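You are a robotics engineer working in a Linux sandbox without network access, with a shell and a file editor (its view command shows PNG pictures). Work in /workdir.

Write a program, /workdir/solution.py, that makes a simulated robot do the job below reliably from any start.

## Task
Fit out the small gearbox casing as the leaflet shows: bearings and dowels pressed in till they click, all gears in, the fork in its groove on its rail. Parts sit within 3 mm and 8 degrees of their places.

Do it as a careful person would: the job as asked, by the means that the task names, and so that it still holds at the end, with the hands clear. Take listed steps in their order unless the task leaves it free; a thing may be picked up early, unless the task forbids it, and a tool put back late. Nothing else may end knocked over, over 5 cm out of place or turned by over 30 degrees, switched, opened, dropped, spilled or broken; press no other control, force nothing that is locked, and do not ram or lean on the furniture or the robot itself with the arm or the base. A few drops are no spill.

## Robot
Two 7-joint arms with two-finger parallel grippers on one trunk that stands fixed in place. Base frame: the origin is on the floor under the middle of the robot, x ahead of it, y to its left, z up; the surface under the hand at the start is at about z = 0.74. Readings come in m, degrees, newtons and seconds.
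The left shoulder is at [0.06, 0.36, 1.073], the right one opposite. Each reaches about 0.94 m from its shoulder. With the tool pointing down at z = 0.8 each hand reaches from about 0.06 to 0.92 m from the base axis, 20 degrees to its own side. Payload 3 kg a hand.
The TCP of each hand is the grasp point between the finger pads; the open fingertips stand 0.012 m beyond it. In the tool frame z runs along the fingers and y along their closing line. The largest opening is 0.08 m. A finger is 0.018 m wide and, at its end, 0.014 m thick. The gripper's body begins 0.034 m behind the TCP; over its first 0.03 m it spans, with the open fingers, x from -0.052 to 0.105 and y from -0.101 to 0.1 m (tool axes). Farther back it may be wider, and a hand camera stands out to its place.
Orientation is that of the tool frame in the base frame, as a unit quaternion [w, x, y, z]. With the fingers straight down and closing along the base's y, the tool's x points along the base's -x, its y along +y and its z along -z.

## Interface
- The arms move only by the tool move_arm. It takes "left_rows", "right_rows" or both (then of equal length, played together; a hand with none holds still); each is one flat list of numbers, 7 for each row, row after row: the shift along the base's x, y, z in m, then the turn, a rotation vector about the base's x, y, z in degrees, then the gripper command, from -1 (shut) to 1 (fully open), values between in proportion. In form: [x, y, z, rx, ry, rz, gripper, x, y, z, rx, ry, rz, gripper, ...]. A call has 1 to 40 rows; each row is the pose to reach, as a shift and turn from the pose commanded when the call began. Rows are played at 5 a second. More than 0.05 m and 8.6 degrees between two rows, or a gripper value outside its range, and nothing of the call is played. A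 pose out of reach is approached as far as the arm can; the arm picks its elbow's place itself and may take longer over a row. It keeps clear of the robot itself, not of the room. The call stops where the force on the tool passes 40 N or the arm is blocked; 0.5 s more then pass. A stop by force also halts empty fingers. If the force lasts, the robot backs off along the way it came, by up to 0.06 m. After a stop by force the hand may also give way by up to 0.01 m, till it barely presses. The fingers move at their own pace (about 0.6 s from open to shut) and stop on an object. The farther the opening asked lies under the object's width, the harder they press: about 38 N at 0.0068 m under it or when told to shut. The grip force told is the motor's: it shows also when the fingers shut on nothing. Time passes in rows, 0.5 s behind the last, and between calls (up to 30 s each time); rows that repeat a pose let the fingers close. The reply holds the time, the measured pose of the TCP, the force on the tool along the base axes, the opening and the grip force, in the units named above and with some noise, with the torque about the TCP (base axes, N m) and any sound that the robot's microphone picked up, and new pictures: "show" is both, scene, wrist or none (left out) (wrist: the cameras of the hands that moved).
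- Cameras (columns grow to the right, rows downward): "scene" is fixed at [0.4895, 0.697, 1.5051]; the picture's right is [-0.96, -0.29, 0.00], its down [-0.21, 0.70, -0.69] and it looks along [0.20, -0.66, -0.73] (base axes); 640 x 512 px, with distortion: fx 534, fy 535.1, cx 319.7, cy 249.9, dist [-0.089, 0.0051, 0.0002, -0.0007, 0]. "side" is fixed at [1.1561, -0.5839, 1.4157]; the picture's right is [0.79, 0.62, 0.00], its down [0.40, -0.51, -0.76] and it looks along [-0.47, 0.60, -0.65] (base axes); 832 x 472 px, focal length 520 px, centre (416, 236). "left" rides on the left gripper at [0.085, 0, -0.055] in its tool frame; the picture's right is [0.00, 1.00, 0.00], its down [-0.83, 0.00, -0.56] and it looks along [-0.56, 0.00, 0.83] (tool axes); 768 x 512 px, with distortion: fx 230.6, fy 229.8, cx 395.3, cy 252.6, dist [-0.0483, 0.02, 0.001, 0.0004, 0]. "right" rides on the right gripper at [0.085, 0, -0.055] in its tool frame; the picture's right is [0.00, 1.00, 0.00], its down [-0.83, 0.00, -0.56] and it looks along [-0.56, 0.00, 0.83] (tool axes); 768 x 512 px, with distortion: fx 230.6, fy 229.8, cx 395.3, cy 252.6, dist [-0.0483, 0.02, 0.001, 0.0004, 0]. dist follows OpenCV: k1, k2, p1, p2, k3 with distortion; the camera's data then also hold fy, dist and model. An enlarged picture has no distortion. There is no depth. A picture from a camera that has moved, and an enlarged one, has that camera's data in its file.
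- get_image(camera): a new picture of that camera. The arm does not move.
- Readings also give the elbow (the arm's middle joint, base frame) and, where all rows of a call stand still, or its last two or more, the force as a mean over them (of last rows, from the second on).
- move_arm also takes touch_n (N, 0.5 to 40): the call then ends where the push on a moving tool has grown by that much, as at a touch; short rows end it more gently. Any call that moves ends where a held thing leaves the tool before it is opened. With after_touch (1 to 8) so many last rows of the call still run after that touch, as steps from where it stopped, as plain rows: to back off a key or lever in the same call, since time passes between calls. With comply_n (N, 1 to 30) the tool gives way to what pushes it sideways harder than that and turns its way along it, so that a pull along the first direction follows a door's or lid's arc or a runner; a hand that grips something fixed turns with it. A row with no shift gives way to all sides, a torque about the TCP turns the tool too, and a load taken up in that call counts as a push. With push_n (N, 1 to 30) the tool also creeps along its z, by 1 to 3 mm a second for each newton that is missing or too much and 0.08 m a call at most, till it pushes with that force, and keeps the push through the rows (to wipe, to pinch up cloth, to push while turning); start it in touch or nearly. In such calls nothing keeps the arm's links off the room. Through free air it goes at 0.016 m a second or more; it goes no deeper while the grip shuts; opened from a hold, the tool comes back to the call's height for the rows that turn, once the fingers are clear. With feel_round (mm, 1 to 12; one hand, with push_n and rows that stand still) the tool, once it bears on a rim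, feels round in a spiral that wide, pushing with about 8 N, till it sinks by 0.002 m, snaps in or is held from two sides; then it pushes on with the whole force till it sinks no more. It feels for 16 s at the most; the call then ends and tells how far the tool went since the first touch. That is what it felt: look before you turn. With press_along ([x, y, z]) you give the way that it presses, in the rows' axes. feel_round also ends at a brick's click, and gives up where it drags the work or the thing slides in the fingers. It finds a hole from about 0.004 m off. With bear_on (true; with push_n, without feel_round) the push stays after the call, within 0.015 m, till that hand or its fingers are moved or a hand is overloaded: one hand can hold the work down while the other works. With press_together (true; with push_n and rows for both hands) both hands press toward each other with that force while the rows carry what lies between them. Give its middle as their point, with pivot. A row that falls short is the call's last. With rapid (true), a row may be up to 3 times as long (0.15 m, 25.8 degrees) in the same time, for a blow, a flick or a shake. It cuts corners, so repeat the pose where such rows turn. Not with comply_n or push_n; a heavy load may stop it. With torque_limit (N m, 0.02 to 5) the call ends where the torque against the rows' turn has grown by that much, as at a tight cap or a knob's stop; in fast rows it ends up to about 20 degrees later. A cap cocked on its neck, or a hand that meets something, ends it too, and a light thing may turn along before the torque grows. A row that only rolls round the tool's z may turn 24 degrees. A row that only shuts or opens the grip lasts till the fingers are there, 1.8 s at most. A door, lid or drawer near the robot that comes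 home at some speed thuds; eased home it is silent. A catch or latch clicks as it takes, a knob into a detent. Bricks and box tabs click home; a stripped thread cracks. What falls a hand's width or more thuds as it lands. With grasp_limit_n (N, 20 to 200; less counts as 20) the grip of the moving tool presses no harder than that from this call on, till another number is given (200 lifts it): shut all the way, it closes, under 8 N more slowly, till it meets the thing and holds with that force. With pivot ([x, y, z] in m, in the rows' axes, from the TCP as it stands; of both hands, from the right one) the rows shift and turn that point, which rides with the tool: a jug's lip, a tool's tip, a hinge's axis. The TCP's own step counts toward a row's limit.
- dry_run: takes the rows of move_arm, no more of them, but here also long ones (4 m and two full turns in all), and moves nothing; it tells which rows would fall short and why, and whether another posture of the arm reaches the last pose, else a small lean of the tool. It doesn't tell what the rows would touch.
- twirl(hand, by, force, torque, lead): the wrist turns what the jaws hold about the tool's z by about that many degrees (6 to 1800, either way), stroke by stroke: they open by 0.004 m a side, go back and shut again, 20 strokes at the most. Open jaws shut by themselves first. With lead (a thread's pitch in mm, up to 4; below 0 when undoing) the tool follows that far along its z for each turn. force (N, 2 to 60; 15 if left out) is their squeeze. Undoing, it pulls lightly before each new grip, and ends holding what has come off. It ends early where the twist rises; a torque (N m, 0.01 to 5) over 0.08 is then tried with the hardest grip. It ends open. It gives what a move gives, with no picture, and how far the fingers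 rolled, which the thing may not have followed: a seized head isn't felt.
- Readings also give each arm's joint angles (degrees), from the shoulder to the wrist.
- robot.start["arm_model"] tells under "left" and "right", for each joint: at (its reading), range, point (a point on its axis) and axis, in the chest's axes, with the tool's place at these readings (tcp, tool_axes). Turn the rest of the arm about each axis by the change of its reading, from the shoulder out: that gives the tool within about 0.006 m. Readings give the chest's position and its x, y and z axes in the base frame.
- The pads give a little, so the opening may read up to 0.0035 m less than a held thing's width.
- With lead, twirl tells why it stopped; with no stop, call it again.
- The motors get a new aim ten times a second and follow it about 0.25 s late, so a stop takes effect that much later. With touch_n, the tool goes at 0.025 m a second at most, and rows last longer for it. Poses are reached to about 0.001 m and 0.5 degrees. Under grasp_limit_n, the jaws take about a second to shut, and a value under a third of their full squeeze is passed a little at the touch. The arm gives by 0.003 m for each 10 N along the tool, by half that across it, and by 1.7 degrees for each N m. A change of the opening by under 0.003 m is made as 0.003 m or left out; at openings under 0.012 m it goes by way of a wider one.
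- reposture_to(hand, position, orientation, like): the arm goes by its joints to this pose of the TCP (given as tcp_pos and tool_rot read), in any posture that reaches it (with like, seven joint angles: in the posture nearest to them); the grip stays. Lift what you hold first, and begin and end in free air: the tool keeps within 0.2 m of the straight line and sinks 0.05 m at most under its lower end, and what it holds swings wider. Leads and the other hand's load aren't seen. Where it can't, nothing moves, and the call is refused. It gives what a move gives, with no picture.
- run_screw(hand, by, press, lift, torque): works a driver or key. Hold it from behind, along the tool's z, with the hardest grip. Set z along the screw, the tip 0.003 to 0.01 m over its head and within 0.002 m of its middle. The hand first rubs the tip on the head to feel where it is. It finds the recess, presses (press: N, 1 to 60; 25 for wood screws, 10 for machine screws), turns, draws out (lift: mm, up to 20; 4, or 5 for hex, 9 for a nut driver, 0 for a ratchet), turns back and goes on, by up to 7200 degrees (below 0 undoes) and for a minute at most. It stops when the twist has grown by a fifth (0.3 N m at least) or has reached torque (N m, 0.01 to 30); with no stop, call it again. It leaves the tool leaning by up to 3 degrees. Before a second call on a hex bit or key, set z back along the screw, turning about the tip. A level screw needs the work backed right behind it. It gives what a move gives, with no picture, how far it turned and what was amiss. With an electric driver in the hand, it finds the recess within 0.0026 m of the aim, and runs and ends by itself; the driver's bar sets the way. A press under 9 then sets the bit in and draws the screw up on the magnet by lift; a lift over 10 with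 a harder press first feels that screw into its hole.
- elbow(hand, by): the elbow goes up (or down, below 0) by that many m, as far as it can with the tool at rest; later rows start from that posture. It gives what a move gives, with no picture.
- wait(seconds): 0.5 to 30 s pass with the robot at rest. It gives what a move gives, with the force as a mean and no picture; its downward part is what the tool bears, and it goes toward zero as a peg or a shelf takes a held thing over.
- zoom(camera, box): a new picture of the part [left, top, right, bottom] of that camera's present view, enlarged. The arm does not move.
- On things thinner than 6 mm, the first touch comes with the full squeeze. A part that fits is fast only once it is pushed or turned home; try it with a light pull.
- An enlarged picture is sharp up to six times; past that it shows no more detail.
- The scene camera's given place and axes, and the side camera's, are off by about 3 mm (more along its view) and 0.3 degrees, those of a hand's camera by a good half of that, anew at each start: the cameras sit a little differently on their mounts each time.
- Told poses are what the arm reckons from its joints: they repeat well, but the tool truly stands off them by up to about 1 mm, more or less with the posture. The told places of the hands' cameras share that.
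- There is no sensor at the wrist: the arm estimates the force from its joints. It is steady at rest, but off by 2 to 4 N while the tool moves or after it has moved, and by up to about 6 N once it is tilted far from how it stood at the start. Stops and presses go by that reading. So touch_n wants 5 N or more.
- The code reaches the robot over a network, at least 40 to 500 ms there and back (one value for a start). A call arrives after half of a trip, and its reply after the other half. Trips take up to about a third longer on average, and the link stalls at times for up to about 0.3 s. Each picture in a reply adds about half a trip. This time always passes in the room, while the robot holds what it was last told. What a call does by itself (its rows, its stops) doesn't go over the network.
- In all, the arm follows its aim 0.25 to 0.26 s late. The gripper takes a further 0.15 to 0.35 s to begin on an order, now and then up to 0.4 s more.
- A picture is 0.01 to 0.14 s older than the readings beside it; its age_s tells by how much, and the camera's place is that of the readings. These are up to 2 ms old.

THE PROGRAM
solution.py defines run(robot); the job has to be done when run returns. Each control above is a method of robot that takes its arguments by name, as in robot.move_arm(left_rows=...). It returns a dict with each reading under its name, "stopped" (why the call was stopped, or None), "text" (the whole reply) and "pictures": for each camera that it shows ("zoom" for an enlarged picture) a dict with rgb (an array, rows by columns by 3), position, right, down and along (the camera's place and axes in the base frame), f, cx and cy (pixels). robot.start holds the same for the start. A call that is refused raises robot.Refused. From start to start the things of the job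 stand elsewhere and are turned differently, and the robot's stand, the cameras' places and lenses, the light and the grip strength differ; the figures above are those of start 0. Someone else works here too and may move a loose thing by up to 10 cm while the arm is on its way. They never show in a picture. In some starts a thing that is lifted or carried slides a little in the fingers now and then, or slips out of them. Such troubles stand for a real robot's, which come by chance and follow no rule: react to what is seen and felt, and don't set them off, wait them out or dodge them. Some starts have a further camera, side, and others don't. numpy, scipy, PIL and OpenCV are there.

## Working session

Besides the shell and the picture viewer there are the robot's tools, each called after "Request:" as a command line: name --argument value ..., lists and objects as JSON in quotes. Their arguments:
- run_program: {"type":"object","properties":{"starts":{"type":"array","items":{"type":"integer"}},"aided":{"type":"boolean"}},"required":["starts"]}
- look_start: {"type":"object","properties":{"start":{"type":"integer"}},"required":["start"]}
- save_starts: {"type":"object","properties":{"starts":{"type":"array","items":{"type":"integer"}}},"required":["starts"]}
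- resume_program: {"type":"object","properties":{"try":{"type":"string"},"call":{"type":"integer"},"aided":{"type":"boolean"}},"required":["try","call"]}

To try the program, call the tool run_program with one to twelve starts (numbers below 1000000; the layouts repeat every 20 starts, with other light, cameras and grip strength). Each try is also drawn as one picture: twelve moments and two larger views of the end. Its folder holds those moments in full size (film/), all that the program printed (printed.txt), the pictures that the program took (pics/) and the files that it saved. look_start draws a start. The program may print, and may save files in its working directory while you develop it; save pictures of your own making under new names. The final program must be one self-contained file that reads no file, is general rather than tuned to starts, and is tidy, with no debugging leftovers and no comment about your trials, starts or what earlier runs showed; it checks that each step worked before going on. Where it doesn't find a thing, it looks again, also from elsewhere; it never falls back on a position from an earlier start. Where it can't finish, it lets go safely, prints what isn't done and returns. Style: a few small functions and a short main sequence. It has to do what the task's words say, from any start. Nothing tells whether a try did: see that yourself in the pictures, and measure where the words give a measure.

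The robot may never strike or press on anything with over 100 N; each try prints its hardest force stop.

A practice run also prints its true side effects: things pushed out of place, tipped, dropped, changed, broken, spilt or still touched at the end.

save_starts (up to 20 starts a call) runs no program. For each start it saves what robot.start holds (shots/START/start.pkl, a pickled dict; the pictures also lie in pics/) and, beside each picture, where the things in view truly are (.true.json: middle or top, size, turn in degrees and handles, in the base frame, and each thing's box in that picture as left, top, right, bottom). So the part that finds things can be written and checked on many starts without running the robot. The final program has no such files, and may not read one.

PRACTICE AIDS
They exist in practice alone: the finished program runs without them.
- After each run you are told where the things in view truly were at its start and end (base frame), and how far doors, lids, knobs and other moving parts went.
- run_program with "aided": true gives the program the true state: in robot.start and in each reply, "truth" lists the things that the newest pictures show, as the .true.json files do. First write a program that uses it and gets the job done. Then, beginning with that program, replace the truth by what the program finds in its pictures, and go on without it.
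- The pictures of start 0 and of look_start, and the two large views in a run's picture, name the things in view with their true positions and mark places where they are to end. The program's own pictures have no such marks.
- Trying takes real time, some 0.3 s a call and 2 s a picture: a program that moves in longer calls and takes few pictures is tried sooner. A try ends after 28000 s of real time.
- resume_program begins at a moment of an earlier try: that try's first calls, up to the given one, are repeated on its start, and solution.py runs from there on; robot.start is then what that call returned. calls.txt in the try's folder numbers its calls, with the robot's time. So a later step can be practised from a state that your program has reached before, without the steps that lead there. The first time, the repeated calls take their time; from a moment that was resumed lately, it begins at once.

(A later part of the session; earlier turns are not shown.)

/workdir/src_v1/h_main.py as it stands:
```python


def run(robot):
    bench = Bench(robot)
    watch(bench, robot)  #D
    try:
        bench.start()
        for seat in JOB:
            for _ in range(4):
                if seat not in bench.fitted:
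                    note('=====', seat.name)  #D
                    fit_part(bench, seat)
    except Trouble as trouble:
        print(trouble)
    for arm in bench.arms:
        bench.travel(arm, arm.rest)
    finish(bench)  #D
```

```bash
cd /workdir; cat src/e_plan.py src/f_bench.py
```

```text
class Relief:
    """The height of everything on the bench, on a millimetre grid in the casing's frame."""

    CORNER, SIZE = np.array([-450, -800]), (900, 1600)
    LEAFLET = (150, 110, -350, 220, 0.73, 265)  # its foot's x (likely, nearest), y limits, lean and height

    def __init__(self, casing, parts, target=None):
        self.frame = casing.inv()
        bare = np.zeros(self.SIZE, np.float32)
        for x0, x1, y0, y1, top in FIXTURES:
            (i0, j0), (i1, j1) = self.cells((x0, y0)), self.cells((x1, y1))
            bare[i0:i1 + 1, j0:j1 + 1] = top
        wall = [self.cells(WALL)[:, ::-1].astype(np.int32)]
        cv2.polylines(cv2.fillPoly(bare, wall, 27), wall, True, 55.7, 9)
        for r, _, top, _, x, y in sorted(CASING.solids.tolist(), key=lambda solid: solid[2]):
            cv2.circle(bare, self.cells((x, y))[::-1].tolist(), round(r), top, -1)
        others = self.with_parts(bare, [part for part in parts if part is not target])
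        likely, nearest = self.LEAFLET[:2]
        self.maps = {1: self.widened(self.with_parts(others, [target] if target else []), 1, likely),
                     3: self.widened(others, 3, nearest), 8: self.widened(others, 8, nearest)}

    def cells(self, pts):
        return np.clip(np.rint(np.asarray(pts)[..., :2] - self.CORNER).astype(int), 0, np.subtract(self.SIZE, 1))

    def with_parts(self, heights, parts):
        heights = heights.copy()
        for part in parts:
            pts = (self.frame * part.pose)(part.kind.cloud)
            np.maximum.at(heights, tuple(self.cells(pts).T), pts[:, 2])
        return heights

    def widened(self, heights, margin, leaflet_foot):
        heights = cv2.dilate(heights, cv2.getStructuringElement(cv2.MORPH_ELLIPSE, (2 * margin + 1,) * 2))
        y0, y1, lean, top = self.LEAFLET[2:]
        slope = np.minimum((np.arange(self.SIZE[0]) + self.CORNER[0] - leaflet_foot) / lean, top)
        band = heights[:, y0 - self.CORNER[1]:y1 - self.CORNER[1]]
        np.maximum(band, slope[:, None], out=band)
        return heights

    def gap(self, pose, pts, margin):
        """How far these points, placed at that pose, stand above what lies within the margin around them."""
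        pts = (self.frame * pose)(pts)
        return float((pts[:, 2] - self.maps[margin][tuple(self.cells(pts).T)]).min())

    def crowding(self, tool, opening):
        """A cost that grows as the hand comes near things beside it."""
        return sum(weight * np.clip(-self.gap(tool, hand_points(opening), margin) / 4, 0, 1)
                   for margin, weight in ((1, 30), (3, 1.2), (8, 0.4)))

    def free_spot(self, near):
        """The place on the board closest to a point where the fingers have room on all sides."""
        x0, x1, y0, y1, top = FIXTURES[0]
        spots = np.array([(x, y, top) for x in spaced(x0 + 25, x1 - 25, 10) for y in spaced(y0 + 25, y1 - 25, 10)])
        for spot in sorted(self.frame.inv()(spots), key=lambda spot: np.linalg.norm(spot - near)):
            if self.gap(Pose(spot), disc(32, 0.1, 6, filled=True), 8) > 0:
                return spot
        raise Trouble('there is no free place on the board')


TIP_GAP, FINGER_PLAY, FORK_RUN = 0.7, 6, 28


class Plan(NamedTuple):
    """How a part gets to a seat: the tool's pose at the pick, the part in the tool, and the part in the casing."""

    cost: float
    arm: Arm
    kind: Kind
    pick: Pose
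    hold: Pose
    seat: Seat
    home: Pose


def flipped(kind, pose):
    return pose * Pose(kind.shape.height * UP, turn((180, 0, 0)))


def grips(part):
    """Part poses and tool poses that pinch the part across its axis, with the tool's pitch against that axis."""
    kind, poses = part.kind, [part.pose]
    if kind is not FORK and part.pose.tilt > 3:
        poses = [Pose(part.pose.pos, turn(np.degrees(np.arctan2(*part.pose.axis[1::-1])) * UP) @ turn((0, part.pose.tilt, 0)))]
    if kind.two_way:
        poses.append(flipped(kind, poses[0]))
    for pose in poses:
        pitches = [p for p in range(-85, 86, 5) if abs(p) < max(pose.tilt + 5, 21) and (p % 10 == 0 or abs(p) > 50)]
        for pitch in pitches:
            for spin in range(0, 360, 15):
                tool = pose * Pose(kind.grip * UP, turn(spin * UP) @ turn((0, pitch, 0)) @ DOWN)
                if tool.tilt > 139 and abs(tool.rot[2, 1]) < 0.25:
                    yield pose, tool, pitch


def contact(kind, hold):
    """The length of the part's side that the pads bear on when they hold it so."""
    x, _, z = hold(np.outer(np.arange(1, kind.shape.height, 0.5), UP)).T
    return 0.5 * np.count_nonzero((np.abs(x) < 8) & (z > -5) & (z < 11.5))


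def picks(arms, relief, part):
    """The best pick for each arm and each way of holding the part: cost, arm, tool pose and the part in the tool."""
    kind, opening, options = part.kind, part.kind.width + FINGER_PLAY, []
    for pose, tool, pitch in grips(part):
        tool = tool.raised(max(0, TIP_GAP - relief.gap(tool, hand_points(opening), 1)))
        hold = tool.inv() * pose
        if contact(kind, hold) >= 2.5:
            lean = (180 - tool.tilt) / 40
            cost = 4 / contact(kind, hold) + relief.crowding(tool, opening) + lean + 0.6 * lean ** 2
            options.append((cost + 10 * tool.rot[2, 1] ** 2, tool, hold, len(options) if kind is FORK else pitch))
    best = {}
    for arm in arms if options else ():
        for (cost, tool, hold, way), strain in zip(options, arm.strain([o[1] for o in options])):
            cost += strain + arm.effort(tool)
            if cost < best.get((arm, way), (8,))[0]:
                best[arm, way] = cost, arm, tool, hold
    return sorted(best.values(), key=lambda pick: pick[0])


def shortfall(relief, tool, kind):
    """How far above the pose that has the part home the fingers must let go."""
    return max(0.5, TIP_GAP - relief.gap(tool, hand_points(kind.width + FINGER_PLAY), 1))


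def places(relief, casing, seat, hold):
    """The cost and the part's pose in the casing for each turn at which a part held so can go into its seat."""
    for spin in [0] if seat.kind is FORK else range(0, 360, 15):
        home = seat.pose * Pose(rot=turn(spin * UP))
        tool = casing * home * hold.inv()
        short = shortfall(relief, tool, seat.kind)
        if short < seat.mouth - seat.foot - 2.5:
            crowding = relief.crowding(tool.raised(short), seat.kind.width + FINGER_PLAY)
            yield short / 15 + crowding + 0.6 * ((180 - tool.tilt) / 45) ** 2, home


def plans(arms, relief, casing, part, seats):
    """All workable ways to take the part to one of these seats."""
    options = [Plan(cost + more, arm, part.kind, pick, hold, seat, home) for cost, arm, pick, hold in picks(arms, relief, part)
               for seat in seats for more, home in places(relief, casing, seat, hold)]
    for arm in {plan.arm for plan in options}:
        own = [(plan, casing * plan.home * plan.hold.inv()) for plan in options if plan.arm is arm]
        for (plan, place), strain in zip(own, arm.strain([place for _, place in own])):
            if strain < 6:
                yield plan._replace(cost=plan.cost + strain + plan.pick.angle_to(place) / 800)


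SIGHT = unit(CAMERA_AXES[2] - 0.33 * CAMERA_AXES[1])
SURVEY = [(-45, y, 12) for y in range(-380, 480, 170)]


def levelled(pose, pivot):
    """The pose without its tilt; the pivot, a point of its own frame, stays where it is."""
    rot = turn(pose.yaw * UP)
    return Pose(pose(pivot) - rot @ pivot, rot)


def at_rest(kind, pose):
    """The pose made exactly upright or lying where it is nearly so."""
    middle = kind.core.mean(0)
    for tilt in (0, 90):
        if abs(pose.tilt - tilt) < 110 / kind.size:
            rot = turn(unit(np.cross(UP, pose.axis)) * (tilt - pose.tilt)) @ pose.rot
            return Pose(pose(middle) - rot @ middle, rot)
    return None


class Bench:
    """What is known of the casing and the parts, and the moving and looking that keep it up to date."""

    def __init__(self, robot):
        self.arms = [Arm(robot, 'left'), Arm(robot, 'right')]
        self.casing, self.loose, self.fitted, self.drops = None, [], {}, []
        self.sides, self.refused = itertools.cycle((90, -90, 180, 0)), robot.Refused

    def clicked(self):
        return any(arm.clicked for arm in self.arms)

    def relief(self, target=None):
        return Relief(self.casing, self.loose + list(self.fitted.values()), target)

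    def screens(self, arm, but=None):
        """What may stand between the arm's camera and a thing."""
        return [(hand_screen(round(arm.width)), arm.pose), (CASING, self.casing)] + [
            (part.kind.shape, part.pose) for part in self.loose + list(self.fitted.values())
            if part is not but and np.linalg.norm((part.middle - arm.pose.pos)[:2]) < 160]

    def travel(self, arm, goal, load=None):
        """Brings an arm to a pose over everything in between; the other arm stands back first."""
        for other in self.arms:
            if other is not arm and goal is not arm.rest and not other.at(other.rest, 10):
                self.travel(other, other.rest)
        stops = [goal]
        if self.casing:
            relief, pts = self.relief(), hand_points(round(max(arm.width, arm.opening)))
            pts = pts if load is None else np.vstack([pts, load])
            height = max(p.pos[2] - relief.gap(p, pts, 8) for p in [arm.pose] + arm.way(arm.pose, goal, 15)) + 18
            corners = [p.raised(height - p.pos[2]) for p in (arm.pose, goal) if p.pos[2] < height - 2]
            stops = [p for p in corners for _ in range(2)] + stops
        arm.go(*stops, step=40 if load is None else 30)

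    def go_to_best(self, options, arms=None, opening=80, lift=0, target=None):
        """Brings the arm that suits over the cheapest of these costs and tool poses; gives the arm and that pose."""
        relief, (costs, tools) = self.relief(target), zip(*options)
        costs = np.add(costs, [relief.crowding(tool, opening) for tool in tools])
        totals = [(cost + arm.effort(tool) + 1.5 * (arm not in (arms or self.arms)), arm, tool) for arm in self.arms
                  for cost, tool in zip(costs + arm.strain(tools), tools)]
        total, arm, tool = min(totals, key=lambda t: t[0])
        if total > 10:
            raise Trouble('the place is out of reach')
        arm.opening = opening
        self.travel(arm, tool.raised(lift))
        return arm, tool

    def view_of(self, target, distance, yaw=0, arms=None):
        """Looks at a point from that far off, with the hand at about that yaw."""
        options = []
        for more in range(-180, 180, 30):
            for pitch in (0, -15):
                rot = turn((yaw + more) * UP) @ turn((0, pitch, 0)) @ DOWN
                options.append((abs(more) / 60 - pitch / 20, Pose(target - rot @ (CAMERA_AT + distance * SIGHT), rot)))
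        arm, _ = self.go_to_best(options, arms)
        return arm, arm.picture(ZOOM_WIDE)

    def start(self):
        """Calibrates the cameras, finds the casing and surveys the parts."""
        for arm in self.arms:
            for shift in ((0, 0, 0), (-60, 0, 0), (-40, -120 * arm.sign, 30), (100, -60 * arm.sign, 0), (0, 0, 0)):
                if arm.calibrate():
                    break
                self.travel(arm, arm.rest.shifted(shift))
        self.find_casing()
        for spot in SURVEY:
            self.inspect(self.casing(spot), 300, 210)
        kinds = [seat.kind for seat in JOB]
        self.search(lambda: all(len(self.noted(kind, 0.8)) >= kinds.count(kind) for kind in kinds), rounds=1)

    def find_casing(self):
        for arm, x, y in ((0, 535, 0), (1, 535, -150), (0, 535, 200), (1, 650, -100), (0, 400, 100)):
            self.travel(self.arms[arm], Pose((x, y, TABLE_Z + 350), DOWN))
            pose, quality = find_casing(self.arms[arm].picture(ZOOM_WIDE))
            note('casing', pose.pos, pose.yaw, quality)  #D
            if quality > 0.4:
                self.casing = levelled(pose, 50 * UP)
                _, view = self.view_of(self.casing(45 * UP), 190)
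                if self.refit_casing(view, 50 * UP, [(CASING, self.casing)], reaches=(3, 2, 1.2, 0.7, 0.4)):
                    return
        raise Trouble('the casing was not found')

    def refit_casing(self, view, pivot, screens, reaches=(1.8, 1.2, 0.7, 0.4, 0.3)):
        """Places the casing anew from a picture, truest at the pivot; tells whether the picture bore it out."""
        pose, quality = fit([view], CASING, self.casing, (2, 2, 1.5, 0.25, 0.25, 0.5), Pose(self.casing(pivot)),
                            screens, reaches)
        note('refit', pose(pivot) - self.casing(pivot), pose.yaw, pose.tilt, quality)  #D
        show('casing', view, CASING, pose, screens)  #D
        if quality > 0.25:
            self.casing = levelled(pose, np.array(pivot))
        return quality > 0.25

    def inspect(self, target, distance, radius, yaw=0, arms=None):
        """Looks for loose parts around a point and notes them; gives the arm, the picture and the parts seen."""
        arm, view = self.view_of(target, distance, yaw, arms)
        kinds = {seat.kind for seat in JOB if seat not in self.fitted}
        hints = self.loose + [Part(stand.kind, self.casing * stand.pose) for stand in STANDS if stand.at != NEAR_BOSS]
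        inside = any(np.linalg.norm((drop - target)[:2]) < 120 for drop in self.drops)
        seen = Finder(view, self.casing, target, radius).parts(kinds, hints, list(self.fitted.values()), inside)
        for part in self.loose:
            if distance < 250 and np.linalg.norm((part.middle - target)[:2]) < 90:
                part.score -= 0.2
        for part in seen:
            same = [old for old in self.loose if part.covers(old, view.eye) or old.covers(part, view.eye)]
            if distance < 250 or all(old.score < part.score for old in same):
                self.loose = [old for old in self.loose if old not in same] + [part]
        self.loose = [part for part in self.loose if part.score > 0.55]
        show_parts(self, view, seen)  #D
        return arm, view, seen

    def noted(self, kind, least=0):
        return sorted((p for p in self.loose if p.kind is kind and p.score > least), key=lambda p: -p.score)

    def search(self, enough, rounds=3):
        """Looks where something fell and then all over the bench, from other sides, till there is enough."""
        spots = [(drop, yaw) for drop in self.drops[-1:] for yaw in (0, 90, -90)]
        for yaw, shift in ((180, (-10, 85, 0)), (0, (110, 0, 0)), (90, (-100, 40, 0)))[:rounds]:
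            spots += [(self.casing(np.add(spot, shift)), yaw) for spot in SURVEY]
        for spot, yaw in spots:
            if enough():
                break
            with contextlib.suppress(Trouble):
                self.inspect(spot, 260, 210, yaw)

    def locate(self, seat):
        """Finds a part for that seat and makes sure of it from close by; gives the arm, its picture and the part."""
        for attempt in range(5):
            self.search(lambda: self.noted(seat.kind, 0.8 if attempt == 0 else 0), rounds=3 if attempt else 0)
            for noted in self.noted(seat.kind)[:1]:
                ends = np.array([noted.middle, self.casing(seat.pose.pos)])
                nearer = min(self.arms, key=lambda arm: np.linalg.norm(ends - arm.shoulder, axis=1).max())
                arm, view, seen = self.inspect(noted.middle, 190, 140, next(self.sides) if attempt else 0, [nearer])
                noted.score -= 0.1
                for part in seen:
                    if part.kind is seat.kind and np.linalg.norm(part.middle - noted.middle) < 25:
                        return arm, view, part
        raise Trouble(f'no {seat.kind.name} was found')

    def look_close(self, arm, part, earlier):
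        """Measures a part from where the hand stands, together with earlier pictures of it."""
        kind = part.kind
        view, screens = arm.look(part.pose(kind.shape.skin)), self.screens(arm, part)
        pose = part.pose.shifted(view.sweep(view.visible(kind.shape, part.pose, screens), 3))
        pose, quality = fit([view], kind.shape, pose, (2, 2, 2, 4, 4, 4), screens=screens)
        note('close', kind.name, quality / kind.usual, pose(kind.core.mean(0)) - part.middle, pose.tilt)  #D
        show('close', view, kind.shape, pose, screens)  #D
        if quality < 0.45 * kind.usual:
            part.score -= 0.2
            raise Trouble(f'the {kind.name} is no longer where it was seen')
        views = [*earlier, view]
        pose, _ = fit(views, kind.shape, pose, (2, 2, 2, 4, 4, 4), screens=screens[1:])
        if at_rest(kind, pose):
            pose, _ = fit(views, kind.shape, at_rest(kind, pose), (1, 1, 1, 0.02, 0.02, 3), screens=screens[1:])
        part.pose = pose
        compare('part', self, arm, kind, pose)  #D
```

```bash
cd /workdir; cat src/g_work.py src/h_main.py src/z_debug.py; cat build.py
```

```text
HOVER = 42


def best_plan(bench, part, seat, arms):
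    """The best way to the seat, or else to a hole where the part can be taken anew; None if there is neither."""
    stands = [s for s in STANDS if s.kind is part.kind and s.at != seat.at and not any(
        np.linalg.norm((p.middle - bench.casing(s.pose.pos))[:2]) < 25 for p in bench.loose)]
    options = plans(arms, bench.relief(part), bench.casing, part, [seat] + stands)
    plan = min(options, key=lambda plan: plan.cost + 1.5 * (plan.seat != seat), default=None)
    note_plan(bench, plan)  #D
    return plan


def grasp(bench, arm, tool):
    """Goes down to a pose with the fingers set and shuts them."""
    bench.travel(arm, tool.raised(20))
    if not arm.lower(tool, step=4):
        raise Trouble('the fingers met something on the way down')
    arm.set_opening(0)


def let_go(arm):
    """Opens the fingers just enough and lifts them clear."""
    arm.plan = None
    if arm.opening == 0:
        arm.set_opening(min(round(arm.width) + FINGER_PLAY + 1, 80))
    arm.move(arm.pose.raised(HOVER), step=15)


def pull_clear(bench, arm, part):
    """Takes a lying dowel by its ends and lays it where there is room to take it by its sides."""
    relief, middle = bench.relief(part), part.middle
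    heading = np.degrees(np.arctan2(*part.pose.axis[1::-1]))
    options = []
    for skew, flip, side in itertools.product(range(-20, 21, 5), (90, -90), range(-6, 7, 2)):
        rot = turn((heading + skew + flip) * UP) @ DOWN
        tool = Pose(middle + side * rot[:, 0] + (7 + TIP_GAP) * UP, rot)
        options.append(((skew / 20) ** 2 + (side / 6) ** 2, tool.raised(np.clip(0.3 - relief.gap(tool, hand_points(30), 1), 0, 2))))
    arm, tool = bench.go_to_best(options, [arm], opening=30, lift=HOVER, target=part)
    grasp(bench, arm, tool)
    if abs(arm.width - part.kind.shape.height) > 3:
        raise Trouble('the fingers missed the dowel')
    bench.loose.remove(part)
    arm.plan = Plan(0, arm, part.kind, tool, tool.inv() * part.pose, None, None)
    shift = relief.free_spot(middle) + 5.2 * UP - middle
    bench.travel(arm, tool.shifted(shift).raised(10), arm.plan.hold(part.kind.shape.skin))
    arm.lower(tool.shifted(shift))
    let_go(arm)
    bench.loose.append(Part(part.kind, part.pose.shifted(shift)))


def cramped(bench, part, plan):
    """Whether it is a lying dowel that the fingers cannot take well where it lies."""
    if part.kind is not DOWEL or part.pose.tilt < 60:
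        return False
    relief = bench.relief(part)
    poor = plan is None or contact(DOWEL, plan.hold) < 7 or relief.crowding(plan.pick, DOWEL.width + FINGER_PLAY) > 1
    return poor and np.linalg.norm(relief.free_spot(part.middle) - part.middle) > 12


def pick(bench, seat, looker, view, part):
    """Grips a part for the seat; gives the arm that holds it, or None if the part had to be moved first."""
    kind, plan = part.kind, best_plan(bench, part, seat, bench.arms)
    if cramped(bench, part, plan):
        tools = [(0, Pose(part.middle + 50 * UP, turn(yaw * UP) @ DOWN)) for yaw in range(0, 360, 30)]
        arm, _ = bench.go_to_best(tools, [looker], opening=30)
        bench.look_close(arm, part, [view] if arm is looker else [])
        return pull_clear(bench, arm, part)
    if plan:
        arm, plan.arm.opening = plan.arm, kind.width + FINGER_PLAY
        bench.travel(arm, plan.pick.raised(HOVER))
        bench.look_close(arm, part, [view] if arm is looker else [])
        plan = best_plan(bench, part, seat, [arm])
    if not plan:
        raise Trouble(f'there is no room to take the {kind.name}')
    grasp(bench, arm, plan.pick)
    if not holds(arm, kind):
        raise Trouble(f'the fingers missed the {kind.name}')
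    bench.loose.remove(part)
    arm.plan = plan._replace(hold=centred(arm.pose.inv() * plan.pick * plan.hold, kind))
    return arm


def holds(arm, kind):
    return abs(arm.width - (kind.width - 1)) < 2.5


def centred(hold, kind):
    """The part in the tool once the pads have pushed its axis into the plane between them."""
    point = (kind.grip - 6) * UP
    rot = turn(np.degrees(np.cross(hold.axis, unit(hold.axis * (1, 0, 1))))) @ hold.rot
    return Pose(hold(point) * (1, 0, 1) - rot @ point, rot)


def look_in_hand(arm):
    """Measures how the part sits in the fingers."""
    kind, hold = arm.plan.seat.kind, arm.plan.hold
    if not holds(arm, kind):
        raise Trouble(f'the {kind.name} has slipped')
    view = arm.look((arm.pose * hold)(kind.shape.skin), margin=12)
    screens = [(hand_screen(round(arm.width)), arm.pose)]
    pivot = hold(hold.inv()(6 * UP) * UP)
    frame = arm.pose * Pose(pivot, np.c_[np.cross((0, 1, 0), hold.axis), (0, 1, 0), hold.axis])
    pose, quality = fit([view], kind.shape, arm.pose * hold, (0.6, 0.15, 0.8, 0.2, 1, 3), frame, screens)
    note_hold(arm, kind, hold, pose, frame, quality)  #D
    show('hand', view, kind.shape, pose, screens)  #D
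    arm.plan = arm.plan._replace(hold=arm.pose.inv() * pose)


def aim(bench, arm):
    """Measures the part in the hand and the casing around its seat."""
    look_in_hand(arm)
    seat = arm.plan.seat
    mouth = np.array([*seat.at, seat.mouth])
    near = CASING.edges[np.linalg.norm(CASING.edges[:, :3] - mouth, axis=1) < 110, :3]
    if len(near):
        view = arm.look(bench.casing(near), margin=4)
        bench.refit_casing(view, mouth, bench.screens(arm) + [(seat.kind.shape, arm.pose * arm.plan.hold)])


def home_pose(bench, arm):
    """The tool's pose with the part that it holds home."""
    return bench.casing * arm.plan.home * arm.plan.hold.inv()


def line_up(bench, arm):
    """Brings the part to just over its seat, measuring on the way."""
    seat = arm.plan.seat
    over = (seat.mouth - seat.foot) * UP - FORK_RUN * (seat.kind is FORK) * bench.casing.rot[:, 1]
    bench.travel(arm, home_pose(bench, arm).shifted(over).raised(45), arm.plan.hold(seat.kind.shape.skin))
    aim(bench, arm)
    arm.go(home_pose(bench, arm).shifted(over).raised(45), step=10)
    if not arm.lower(home_pose(bench, arm).shifted(over).raised(10), step=5):
        raise Trouble(f'the {seat.kind.name} met something over its seat')
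    aim(bench, arm)


def sink(arm, goal):
    """Lowers a part into a hole, feeling round for it if the part stands on the rim; tells whether it went in."""
    if not arm.lower(goal) and not arm.let_slip() and arm.pose.pos[2] > goal.pos[2] + 2:
        arm.play([arm.pose] * 5, push_n=12, feel_round=3, press_along=[0, 0, -1])
    note('depth', arm.pose.pos - goal.pos)  #D
    return arm.pose.pos[2] < goal.pos[2] + 2


def insert(bench, arm):
    """Puts the part straight down into its seat, as far as the fingers can go with it."""
    seat, place = arm.plan.seat, home_pose(bench, arm)
    arm.go(place.raised(seat.mouth - seat.foot + 3), step=10)
    compare('over', bench, arm, seat.kind, arm.pose * arm.plan.hold)  #D
    if not sink(arm, place.raised(shortfall(bench.relief(), place, seat.kind))):
        raise Trouble(f'the {seat.kind.name} did not go in')


def slide_in(bench, arm):
    """Slides the fork sideways into its groove and lowers it on the rail's boss."""
    level = home_pose(bench, arm).raised(1.6)
    start = level.shifted(-FORK_RUN * bench.casing.rot[:, 1])
    arm.go(start.raised(12), step=10)
    if not arm.lower(start, step=4):
        raise Trouble('the fork met something beside its groove')
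    if not arm.lower(level):
        arm.move(level, step=2, comply_n=4)
    if not arm.at(level, 2):
        arm.move(start, step=4)
        raise Trouble('the fork did not go into its groove')
    arm.move(level.raised(-1))


def deliver(bench, arm):
    """Gets the part that an arm holds into its seat, with a fresh start if it does not go in."""
    kind = arm.plan.seat.kind
    for last in (False, False, True):
        try:
            line_up(bench, arm)
            return (slide_in if kind is FORK else insert)(bench, arm)
        except Trouble as trouble:
            note('!! again:', str(trouble))  #D
            if last or not holds(arm, kind):
                raise trouble
            arm.move(arm.pose.raised(15), step=5)


def sits(bench, part, seat):
    """Whether a part, as it was seen, is in that seat."""
    poses = [part.pose] + [flipped(part.kind, part.pose)] * part.kind.two_way
    for off in (seat.pose.inv() * bench.casing.inv() * pose for pose in poses):
        if np.linalg.norm(off(part.kind.core.mean(0) * UP) - part.kind.core.mean(0) * UP) < 3 and off.tilt < 7:
            return part.kind is not FORK or abs(off.yaw) < 12
    return False


def look_at_released(bench, arm, kind, pose):
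    """The part that was let go at that pose, as it is seen now."""
    view, screens = arm.look(pose(kind.shape.skin)), bench.screens(arm)
    seen, quality = fit([view], kind.shape, pose, (1, 1, 2, 2, 2, 2), screens=screens, reaches=(1.8, 1.2, 0.7, 0.4))
    note('check', quality / kind.usual, seen(kind.core.mean(0)) - pose(kind.core.mean(0)), seen.tilt)  #D
    show('check', view, kind.shape, seen, screens)  #D
    compare('check', bench, arm, kind, seen)  #D
    return Part(kind, seen, quality / kind.usual)


def press(bench, seat):
    """Presses a part home with the shut fingers till it clicks."""
    top = bench.casing((*seat.at, seat.foot + seat.kind.shape.height + 1))
    tools = [(0, Pose(top + 12 * UP, turn(yaw * UP) @ DOWN)) for yaw in range(0, 360, 15)]
    arm, tool = bench.go_to_best(tools, opening=0, lift=12)
    arm.lower(tool.raised(1.5), step=3)
    arm.play([arm.pose] * 12, push_n=30)
    note('press', arm.pose.pos - tool.pos, arm.clicked)  #D
    arm.go(tool.raised(30))
    if not bench.clicked():
        raise Trouble(f'the {seat.name} did not click')


def put_in(bench, seat):
    """One go at a seat: it ends with the part in it, or where it can be taken anew."""
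    looker, view, part = bench.locate(seat)
    if not sits(bench, part, seat):
        arm = pick(bench, seat, looker, view, part)
        if arm is None:
            return
        deliver(bench, arm)
        home = bench.casing * arm.plan.home
        let_go(arm)
        part = look_at_released(bench, arm, seat.kind, home)
        bench.loose.append(Part(part.kind, part.pose, 1.5))
        if part.score < 0.5:
            bench.drops.append(part.middle)
    if part.score >= 0.5 and sits(bench, part, seat):
        bench.loose = [other for other in bench.loose if np.linalg.norm(other.middle - part.middle) > 1]
        bench.fitted[seat] = Part(seat.kind, bench.casing * seat.pose)


def put_back(bench, arm):
    """Sets the part that an arm holds down where it came from."""
    plan = arm.plan
    skin = plan.hold(plan.kind.shape.skin)
    arm.move(arm.pose.raised(10), step=5)
    bench.travel(arm, plan.pick.raised(HOVER), skin)
    if not arm.lower(plan.pick, step=3) and arm.pose.pos[2] > plan.pick.pos[2] + 10:
        sink(arm, plan.pick)
    bench.loose.append(Part(plan.kind, arm.pose * plan.hold, 1.5))


def recover(bench):
    """Leaves both hands empty and clear after a step went wrong."""
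    for arm in bench.arms:
        if arm.plan and not arm.let_slip():
            with contextlib.suppress(Trouble):
                put_back(bench, arm)
        if arm.let_slip():
            bench.drops.append(np.array([*arm.pose.pos[:2], bench.casing.pos[2] + 20]))
        if arm.pose.pos[2] < bench.casing.pos[2] + 200:
            let_go(arm)
        arm.plan = None


def fit_seat(bench, seat):
    """Tries till the seat has its part, pressed home where it has to be; tells whether it has."""
    for arm in bench.arms:
        arm.clicked = False
    for _ in range(10):
        note('=====', seat.name)  #D
        try:
            if seat not in bench.fitted:
                put_in(bench, seat)
            if seat in bench.fitted:
                if seat.pressed:
                    press(bench, seat)
                return True
        except (Trouble, bench.refused) as trouble:
            note('!!', str(trouble))  #D
            print(f'{seat.name}: {trouble}')
            recover(bench)
    return False


def run(robot):
    bench, left = Bench(robot), list(JOB)
    watch(bench, robot)  #D
    try:
        bench.start()
        while left and fit_seat(bench, left[0]):
            left.pop(0)
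    except (Trouble, robot.Refused) as trouble:
        print(trouble)
    for arm in bench.arms:
        with contextlib.suppress(Trouble, robot.Refused):
            bench.travel(arm, arm.rest)
    print('Not done: ' + ', '.join(seat.name for seat in left) if left else 'All parts are fitted.')
    finish(bench)  #D


import pickle, time
DBG = dict(n=0, truth={}, t0=time.process_time(), clock=0)
TRUE_NAME = {'ring magnet': 'ring magnet', 'final drive wheel': 'final drive wheel', 'layshaft': 'two-gear layshaft', 'reverse gear': 'reverse gear', 'drive shaft': 'grooved drive shaft', 'selector fork': 'bronze selector fork', 'selector rail': 'selector rail', 'red bearing': 'red-sealed bearing', 'small bearing': 'small sealed bearing', 'dowel': 'locating dowel'}
LOG = open('log.txt', 'w', buffering=1)
def fmt(x):
    if isinstance(x, (str, bool, np.bool_)) or x is None: return str(x)
    if np.ndim(x): return '(' + ' '.join('%.1f' % v if abs(v) > 5 else '%.2f' % v for v in x) + ')'
    return '%.2f' % x
def note(*a): LOG.write('%5.0f ' % DBG['clock'] + ' '.join(map(fmt, a)) + '\n')
class Spy:
    def __init__(s, robot): s.robot = robot
    def __getattr__(s, k):
        v = getattr(s.robot, k)
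        if k not in ('move_arm', 'zoom'): return v
        def f(**kw):
            r = v(**kw); DBG['clock'] = r.get('clock', DBG['clock']); DBG['calls'] = DBG.get('calls', 0) + 1
            if k == 'zoom': DBG['truth'] = r.get('truth', []); DBG['pic'] = r['pictures']['zoom']; DBG['z'] = DBG.get('z', 0) + 1
            return r
        return f
def watch(bench, robot):
    DBG['bench'] = bench
    for a in bench.arms: a.robot = Spy(robot)
def log_play(arm, poses, options):
    r = arm.reply
    extra = [l[:150] for l in r['text'].split('\n') if not l.startswith(('clock', 'left_', 'right_', 'chest', 'right joints', 'left joints', 'stops so', 'truth'))]
    err = arm.told.pos - poses[-1].pos
    if options or extra or np.abs(err).max() > 1.5:
        note('   mv', arm.side[0], str(len(poses)), ','.join(options), 'at', arm.pose.pos, 'err', err, arm.pose.angle_to(poses[-1]), 'F', r[arm.side + '_ft_force'], 'w', arm.width, ' | '.join(extra))
def overlay(view, E, im=None):
    im = view.rgb.copy() if im is None else im
    for u in view.project(E[:, :3]): cv2.circle(im, tuple((u * 16).astype(int).tolist()), 18, (0, 255, 0), -1, cv2.LINE_AA, 4)
    return im
def keep(tag, im, data):
    DBG['n'] += 1; name = 'd%03d_%s' % (DBG['n'], tag); cv2.imwrite(name + '.jpg', im[:, :, ::-1]); note('      pic', name, 'call', str(DBG['calls'] + 2))
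    DBG.setdefault('data', {})[name] = dict(data, P={k: v for k, v in DBG['pic'].items() if k != 'rgb'}, z=DBG['z'], truth=DBG['truth'])
    pickle.dump(DBG['data'], open('data.pkl', 'wb'))
def pz(p): return (p.pos, p.rot)
def show(tag, view, shape, pose, screens):
    b = DBG['bench']
    keep(tag, overlay(view, view.visible(shape, pose, screens)), dict(pose=pz(pose), eye=view.eye, casing=pz(b.casing), width=[a.width for a in b.arms], tools=[pz(a.pose) for a in b.arms], hold=DBG.get('hold')))
def show_parts(bench, view, seen):
    im = view.rgb.copy()
    for p in seen:
        overlay(view, view.visible(p.kind.shape, p.pose)[::2], im); u = view.project(p.middle).astype(int)
        cv2.putText(im, '%s %.2f' % (p.kind.name[:12], p.score), (int(u[0]) - 30, int(u[1]) - 25), 0, 0.45, (255, 255, 0), 1, cv2.LINE_AA)
    note('seen', '; '.join('%s %.2f %s t%.0f' % (p.kind.name, p.score, fmt(bench.casing.inv()(p.middle)), p.pose.tilt) for p in seen))
    keep('seen', im, dict(eye=view.eye, casing=pz(bench.casing)))
def compare(tag, bench, arm, kind, pose):
    c = pose([20, 0, 14] if kind is FORK else [0, 0, round(kind.shape.height + 0.6) / 2])
    T = [t for t in DBG['truth'] if t['name'] == TRUE_NAME[kind.name]]
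    low = pose(kind.cloud); low = (low[:, 2] - ground(bench.casing, low)).min()
    msg = ['  ', tag, 'est', c, 'tilt', pose.tilt, 'low', low]
    if T and tag != 'over':
        t = min(T, key=lambda t: np.linalg.norm(np.array(t['centre']) * 1000 - c)); msg += ['est-true', c - np.array(t['centre']) * 1000, 'true tilt', t['tilt']]
    note(*msg)
def note_plan(bench, p):
    if p is None: return note('plan none')
    place = bench.casing * p.home * p.hold.inv()
    note('plan %.1f %s pick(y%.0f t%.0f) place(y%.0f t%.0f) -> %s contact %.1f' % (p.cost, p.arm.side[0], p.arm.coords(p.pick)[5], 180 - p.pick.tilt, p.arm.coords(place)[5], 180 - place.tilt, p.seat.name, contact(p.seat.kind, p.hold)))
def note_hold(arm, kind, hold, pose, frame, quality):
    d = frame.inv() * pose * (arm.pose * hold).inv() * frame
    DBG['hold'] = (kind.name, pz(hold))
    note('hold', quality / kind.usual, 'shift', d.pos, 'rot', Rotation.from_matrix(d.rot).as_rotvec(degrees=True), 'w', arm.width)
    compare('hand', DBG['bench'], arm, kind, pose)
def finish(bench):
    print('fitted', len(bench.fitted), 'clock', DBG['clock'], 'cpu %.0f' % (time.process_time() - DBG['t0']), 'calls', DBG['calls'])
import glob,sys
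final='final' in sys.argv
txt=''.join(open(f).read() for f in sorted(glob.glob('/workdir/src/[a-h]_*.py')))
if final: txt=''.join(l for l in txt.splitlines(True) if not l.rstrip().endswith('#D'))
else:
    txt+=open('/workdir/src/z_debug.py').read()
    for a in sys.argv[1:]: txt+='\n'+open(a).read()
open('/workdir/solution.py','w').write(txt); compile(txt,'solution.py','exec'); print(txt.count('\n'),'lines')
```

```bash
cd /workdir; cat lg.py show.sh ed.py; ls runs; ls runs/014_start21 | head -30
```

```text
"""summary of runs: python lg.py 014 [-v]"""
import sys,glob,re
for d in sorted(glob.glob('runs/%s_*'%sys.argv[1]),key=lambda d:int(d.split('start')[1])):
    try: L=open(d+'/log.txt').read().split('\n')
    except: print(d,'no log'); continue
    P=open(d+'/printed.txt').read().strip().split('\n')
    print('##',d[5:],'|',' | '.join(p[:110] for p in P[-2:]))
    seat=''
    for l in L:
        if '=====' in l: seat=l.split('=====')[1].strip()
        bad='!!' in l or 'feel_round' in l or 'comply' in l or 'passed its limit' in l or 'thud' in l or 'plan none' in l or 'blocked' in l or 'left the' in l
        m=re.search(r'hand est.*est-true \((\S+) (\S+) (\S+)\)',l)
        if m and max(abs(float(x)) for x in m.groups())>3: bad=True
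        m=re.search(r'^ *\d+ (hold|check) (\S+)',l)
        if m and float(m.group(2))<.45: bad=True
        if bad: print('   ',seat[:12].ljust(12),re.sub(' +',' ',l)[:int(sys.argv[2]) if len(sys.argv)>2 else 150])
#!/bin/bash
grep -v " pic " runs/$1/log.txt | awk -v a=$2 -v b=$3 '$1>=a && $1<=b' | sed 's/  */ /g; s/the force on the tool changed by as much as was asked.*/touch/; s/; the commanded pose.*//; s/stopped in row/stop/' | cut -c1-${4:-200}
def sub(f,old,new,n=1):
    f='src/'+f; s=open(f).read(); assert old in s,(f,old); open(f,'w').write(s.replace(old,new) if n==0 else s.replace(old,new,n))
def between(f,a,b,new):
    f='src/'+f; s=open(f).read(); i=s.index(a); j=s.index(b,i) if b else len(s); open(f,'w').write(s[:i]+new+s[j:])
002_start14
003_start19
004_start19
005_start19
006_start19
007_start19
008_start19
010_start0
010_start15
010_start4
010_start9
011_start1
011_start11
011_start13
011_start16
011_start17
011_start18
011_start5
011_start7
011_start8
012_start0
012_start14
012_start19
013_start19
014_start20
014_start21
014_start23
014_start24
014_start26
014_start29
014_start37
014_start39
calls.txt
d001_casing.jpg
d002_seen.jpg
d003_seen.jpg
d004_seen.jpg
d005_seen.jpg
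d006_seen.jpg
d007_seen.jpg
d008_seen.jpg
d009_close.jpg
d010_hand.jpg
d011_casing.jpg
d012_hand.jpg
d013_casing.jpg
d014_check.jpg
d015_seen.jpg
d016_close.jpg
d017_hand.jpg
d018_casing.jpg
d019_hand.jpg
d020_casing.jpg
d021_check.jpg
d022_seen.jpg
d023_close.jpg
d024_hand.jpg
d025_casing.jpg
d026_hand.jpg
d027_casing.jpg
d028_check.jpg
d029_seen.jpg
```

```bash
cd /workdir; python lg.py 014 160 | head -150
```

```text
## 014_start20 | All parts are fitted. | fitted 12 clock 653.6 cpu 112 calls 358
    far dowel     542 mv r 5 push_n,feel_round,press_along at (670.4 -107.4 807.5) err (-1.10 -0.10 -3.00) 1.76 F (1.00 -2.30 4.40) w 8.60 the right tool went since the first to
    far dowel     586 mv l 5 push_n,feel_round,press_along at (785.0 91.0 810.5) err (-1.80 -0.30 -4.90) 1.67 F (1.00 -3.00 2.50) w 9.00 the left tool went since the first touch
    near dowel    636 mv r 5 push_n,feel_round,press_along at (670.5 -107.0 808.6) err (0.90 0.10 -1.30) 0.00 F (-2.40 -4.30 4.30) w 8.30 the right tool went since the first tou
    near dowel    648 mv r 12 push_n at (668.2 -97.1 821.0) err (0.90 1.00 -2.50) 0.00 F (-0.60 -1.30 1.20) w 8.60 heard: snap | stopped in row 3 (right hand): the force on the 
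## 014_start21 | All parts are fitted. | fitted 12 clock 826.0 cpu 88 calls 448
    far dowel     462 plan none
    far dowel     490 plan none
    far dowel     551 mv l 5 push_n,feel_round,press_along at (513.6 -56.4 806.9) err (-1.10 0.50 -2.30) 0.00 F (0.80 -0.40 0.90) w 8.50 the left tool went since the first touch
    far dowel     596 mv l 5 push_n,feel_round,press_along at (635.3 140.6 813.1) err (-2.00 -0.10 -3.50) 0.00 F (-1.70 -0.10 2.90) w 8.80 the left tool went since the first tou
    far dowel     634 mv l 5 push_n,feel_round,press_along at (633.9 141.5 811.5) err (-2.20 -0.50 -1.40) 0.00 F (1.10 0.10 2.80) w 8.90 the left tool went since the first touch
    far dowel     634 !! again: the dowel did not go in
    far dowel     657 mv l 5 push_n,feel_round,press_along at (634.0 141.5 811.2) err (-1.40 0.00 -5.1) 0.00 F (-0.60 -1.10 3.70) w 8.90 the left tool went since the first touch
    far dowel     657 !! again: the dowel did not go in
    far dowel     680 mv l 5 push_n,feel_round,press_along at (633.4 141.3 811.7) err (-1.50 0.20 -4.20) 0.00 F (-0.70 -1.40 2.80) w 8.90 the left tool went since the first touc
    far dowel     680 !! again: the dowel did not go in
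    far dowel     680 !! the dowel did not go in
    far dowel     712 hold 0.33 shift (-0.29 -0.35 1.41) rot (-0.07 -0.06 0.01) w 8.80
    far dowel     733 hand est (635.8 142.7 850.7) tilt 0.50 low 88.48 est-true (5.8 -1.33 -5.3) true tilt 90.00
    far dowel     738 hand est (636.3 141.7 815.9) tilt 0.00 low 54.00 est-true (6.3 -1.30 -6.1) true tilt 91.00
    near dowel    800 mv r 5 push_n,feel_round,press_along at (509.6 -48.2 808.2) err (0.10 -0.40 -2.20) 0.00 F (-0.20 2.40 4.30) w 8.60 the right tool went since the first touc
## 014_start23 | Not done: near dowel | fitted 11 clock 1351.7 cpu 577 calls 522
    middle beari  136 mv l 5 push_n,feel_round,press_along at (674.8 56.3 789.3) err (-0.50 0.40 -2.60) 0.00 F (-0.20 2.20 2.80) w 30.10 the left tool went since the first touch
    layshaft      265 mv l 14 at (689.5 225.5 919.6) err (14.2 169.7 24.7) 0.00 F (-1.40 0.90 0.70) w 0.00 stopped in row 5 (left hand): the held thing left the tool; the comman
    layshaft      265 !! again: the hand was stopped on its way
    layshaft      265 !! the hand was stopped on its way
    layshaft      339 !! the fingers missed the layshaft
    layshaft      423 !! the layshaft is no longer where it was seen
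    layshaft      495 !! the fingers missed the layshaft
    layshaft      569 !! the fingers missed the layshaft
    layshaft      645 !! the fingers missed the layshaft
    layshaft      811 !! no layshaft was found
    reverse gear  1006 !! again: the reverse gear met something over its seat
    selector for  1066 !! the fingers met something on the way down
    selector for  1075 !! the fingers met something on the way down
    selector for  1084 !! the fingers met something on the way down
    far dowel     1193 mv r 5 push_n,feel_round,press_along at (608.6 -48.2 807.1) err (-0.70 -0.60 -2.90) 1.95 F (-2.40 1.00 2.30) w 8.40 the right tool went since the first to
    far dowel     1246 mv l 5 push_n,feel_round,press_along at (737.2 141.6 813.0) err (-0.70 0.20 -3.60) 0.00 F (-2.20 0.90 1.30) w 8.80 the left tool went since the first touc
    far dowel     1246 !! again: the dowel did not go in
    far dowel     1272 mv l 5 push_n,feel_round,press_along at (735.5 142.3 811.3) err (-2.80 0.30 -4.70) 0.00 F (0.20 -0.30 1.90) w 8.80 the left tool went since the first touc
    far dowel     1274 check 0.38 (0.27 0.09 -1.05) 0.33
    far dowel     1311 mv l 5 push_n,feel_round,press_along at (737.1 144.9 811.3) err (0.80 1.20 -2.00) 0.00 F (0.60 -1.00 1.10) w 8.80 the left tool went since the first touch
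    far dowel     1311 !! again: the dowel did not go in
    far dowel     1329 mv l 5 push_n,feel_round,press_along at (734.1 143.4 809.4) err (-2.20 -0.10 -3.50) 0.00 F (-0.40 -0.10 0.90) w 8.80 the left tool went since the first to
    near dowel    1341 !! the place is out of reach
    near dowel    1344 !! the place is out of reach
    near dowel    1345 !! the place is out of reach
    near dowel    1347 !! the place is out of reach
    near dowel    1347 !! the place is out of reach
    near dowel    1347 !! the place is out of reach
    near dowel    1347 !! the place is out of reach
    near dowel    1347 !! the place is out of reach
    near dowel    1347 !! the place is out of reach
    near dowel    1347 !! the place is out of reach
## 014_start24 | All parts are fitted. | fitted 12 clock 842.7 cpu 153 calls 451
    layshaft      340 !! the fingers met something on the way down
    drive shaft   422 mv l 18 at (586.1 496.2 860.5) err (5.8 287.5 -87.3) 57.62 F (0.50 -0.10 -0.70) w 0.00 stopped in row 4 (left hand): the held thing left the tool; the comm
    drive shaft   422 !! again: the hand was stopped on its way
    drive shaft   422 !! the hand was stopped on its way
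    selector for  515 !! the selector fork is no longer where it was seen
    far dowel     681 !! the far dowel did not click
    far dowel     692 !! the far dowel did not click
    far dowel     703 !! the far dowel did not click
    far dowel     715 !! the far dowel did not click
    far dowel     726 !! the far dowel did not click
    far dowel     737 !! the far dowel did not click
    far dowel     749 !! the far dowel did not click
    far dowel     760 !! the far dowel did not click
    far dowel     772 !! the far dowel did not click
    near dowel    820 mv r 5 push_n,feel_round,press_along at (525.8 -89.8 809.1) err (1.00 -2.50 -2.60) 0.00 F (0.80 4.10 1.20) w 8.60 the right tool went since the first touch
## 014_start26 | All parts are fitted. | fitted 12 clock 665.1 cpu 127 calls 386
    far dowel     551 hold 0.28 shift (-0.08 -0.00 0.01) rot (0.00 0.04 0.00) w 9.00
    far dowel     551 hand est (686.4 140.6 850.7) tilt 0.00 low 89.10 est-true (0.44 1.59 -6.3) true tilt 3.00
    far dowel     555 hold 0.44 shift (0.07 -0.00 0.34) rot (0.00 -0.08 0.00) w 9.00
    far dowel     555 hand est (687.0 142.5 816.8) tilt 0.00 low 54.62 est-true (1.01 1.53 -6.2) true tilt 3.00
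    far dowel     570 !! the far dowel did not click
    far dowel     581 !! the far dowel did not click
    far dowel     592 !! the far dowel did not click
    near dowel    641 mv r 5 push_n,feel_round,press_along at (559.5 -46.0 808.5) err (0.10 0.90 -2.50) 0.00 F (-0.40 0.30 0.80) w 8.60 the right tool went since the first touch
## 014_start29 | Not done: final drive wheel, layshaft, reverse gear, drive shaft, selector fork, selector rail, far dowel, nea | fitted 4 clock 373.8 cpu 87 calls 188
    final drive   315 !! again: the hand did not get where it was to go
    final drive   319 !! again: the hand did not get where it was to go
    final drive   322 !! again: the hand did not get where it was to go
    final drive   322 !! the hand did not get where it was to go
    final drive   346 !! the hand did not get where it was to go
    final drive   348 !! the hand did not get where it was to go
    final drive   352 !! the hand did not get where it was to go
    final drive   355 !! the hand did not get where it was to go
    final drive   358 !! the hand did not get where it was to go
    final drive   361 !! the hand did not get where it was to go
    final drive   364 !! the hand did not get where it was to go
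    final drive   367 !! the hand did not get where it was to go
    final drive   370 !! the hand did not get where it was to go
## 014_start37 | All parts are fitted. | fitted 12 clock 706.6 cpu 60 calls 348
    selector for  439 !! again: the selector fork met something over its seat
    far dowel     541 mv r 5 push_n,feel_round,press_along at (669.4 -99.1 810.2) err (-1.00 -0.40 -3.50) 0.00 F (-0.70 0.80 2.10) w 8.80 the right tool went since the first tou
    far dowel     588 mv l 5 push_n,feel_round,press_along at (787.1 91.6 812.1) err (0.80 0.10 -1.60) 0.00 F (-1.60 -1.40 1.20) w 8.80 the left tool went since the first touch:
    far dowel     588 !! again: the dowel did not go in
    far dowel     616 mv l 5 push_n,feel_round,press_along at (786.0 91.1 810.5) err (-0.60 -0.30 -3.30) 2.65 F (1.60 1.50 0.50) w 8.60 the left tool went since the first touch:
    near dowel    675 mv r 5 push_n,feel_round,press_along at (670.7 -106.9 807.0) err (0.40 0.20 -3.90) 1.72 F (-2.50 -0.90 3.70) w 8.40 the right tool went since the first tou
## 014_start39 | Not done: selector rail, far dowel, near dowel | fitted 9 clock 430.2 cpu 98 calls 268
    red bearing   137 mv r 4 at (524.9 7.2 809.6) err (0.21 -0.49 -21.0) 0.00 F (1.40 1.70 0.70) w 43.50 stopped in row 2 (right hand): the held thing left the tool; the command
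    middle beari  176 mv r 12 push_n at (525.3 -45.0 792.6) err (0.83 -0.87 -0.95) 0.00 F (0.40 -0.60 -0.10) w 4.10 heard: snap | stopped in row 4 (right hand): the force on the
    final drive   266 !! again: the final drive wheel met something over its seat
    selector rai  410 !! the hand did not get where it was to go
    selector rai  412 !! the hand did not get where it was to go
    selector rai  414 !! the hand did not get where it was to go
    selector rai  415 !! the hand did not get where it was to go
    selector rai  417 !! the hand did not get where it was to go
    selector rai  418 !! the hand did not get where it was to go
    selector rai  420 !! the hand did not get where it was to go
    selector rai  422 !! the hand did not get where it was to go
    selector rai  423 !! the hand did not get where it was to go
    selector rai  425 !! the hand did not get where it was to go
```

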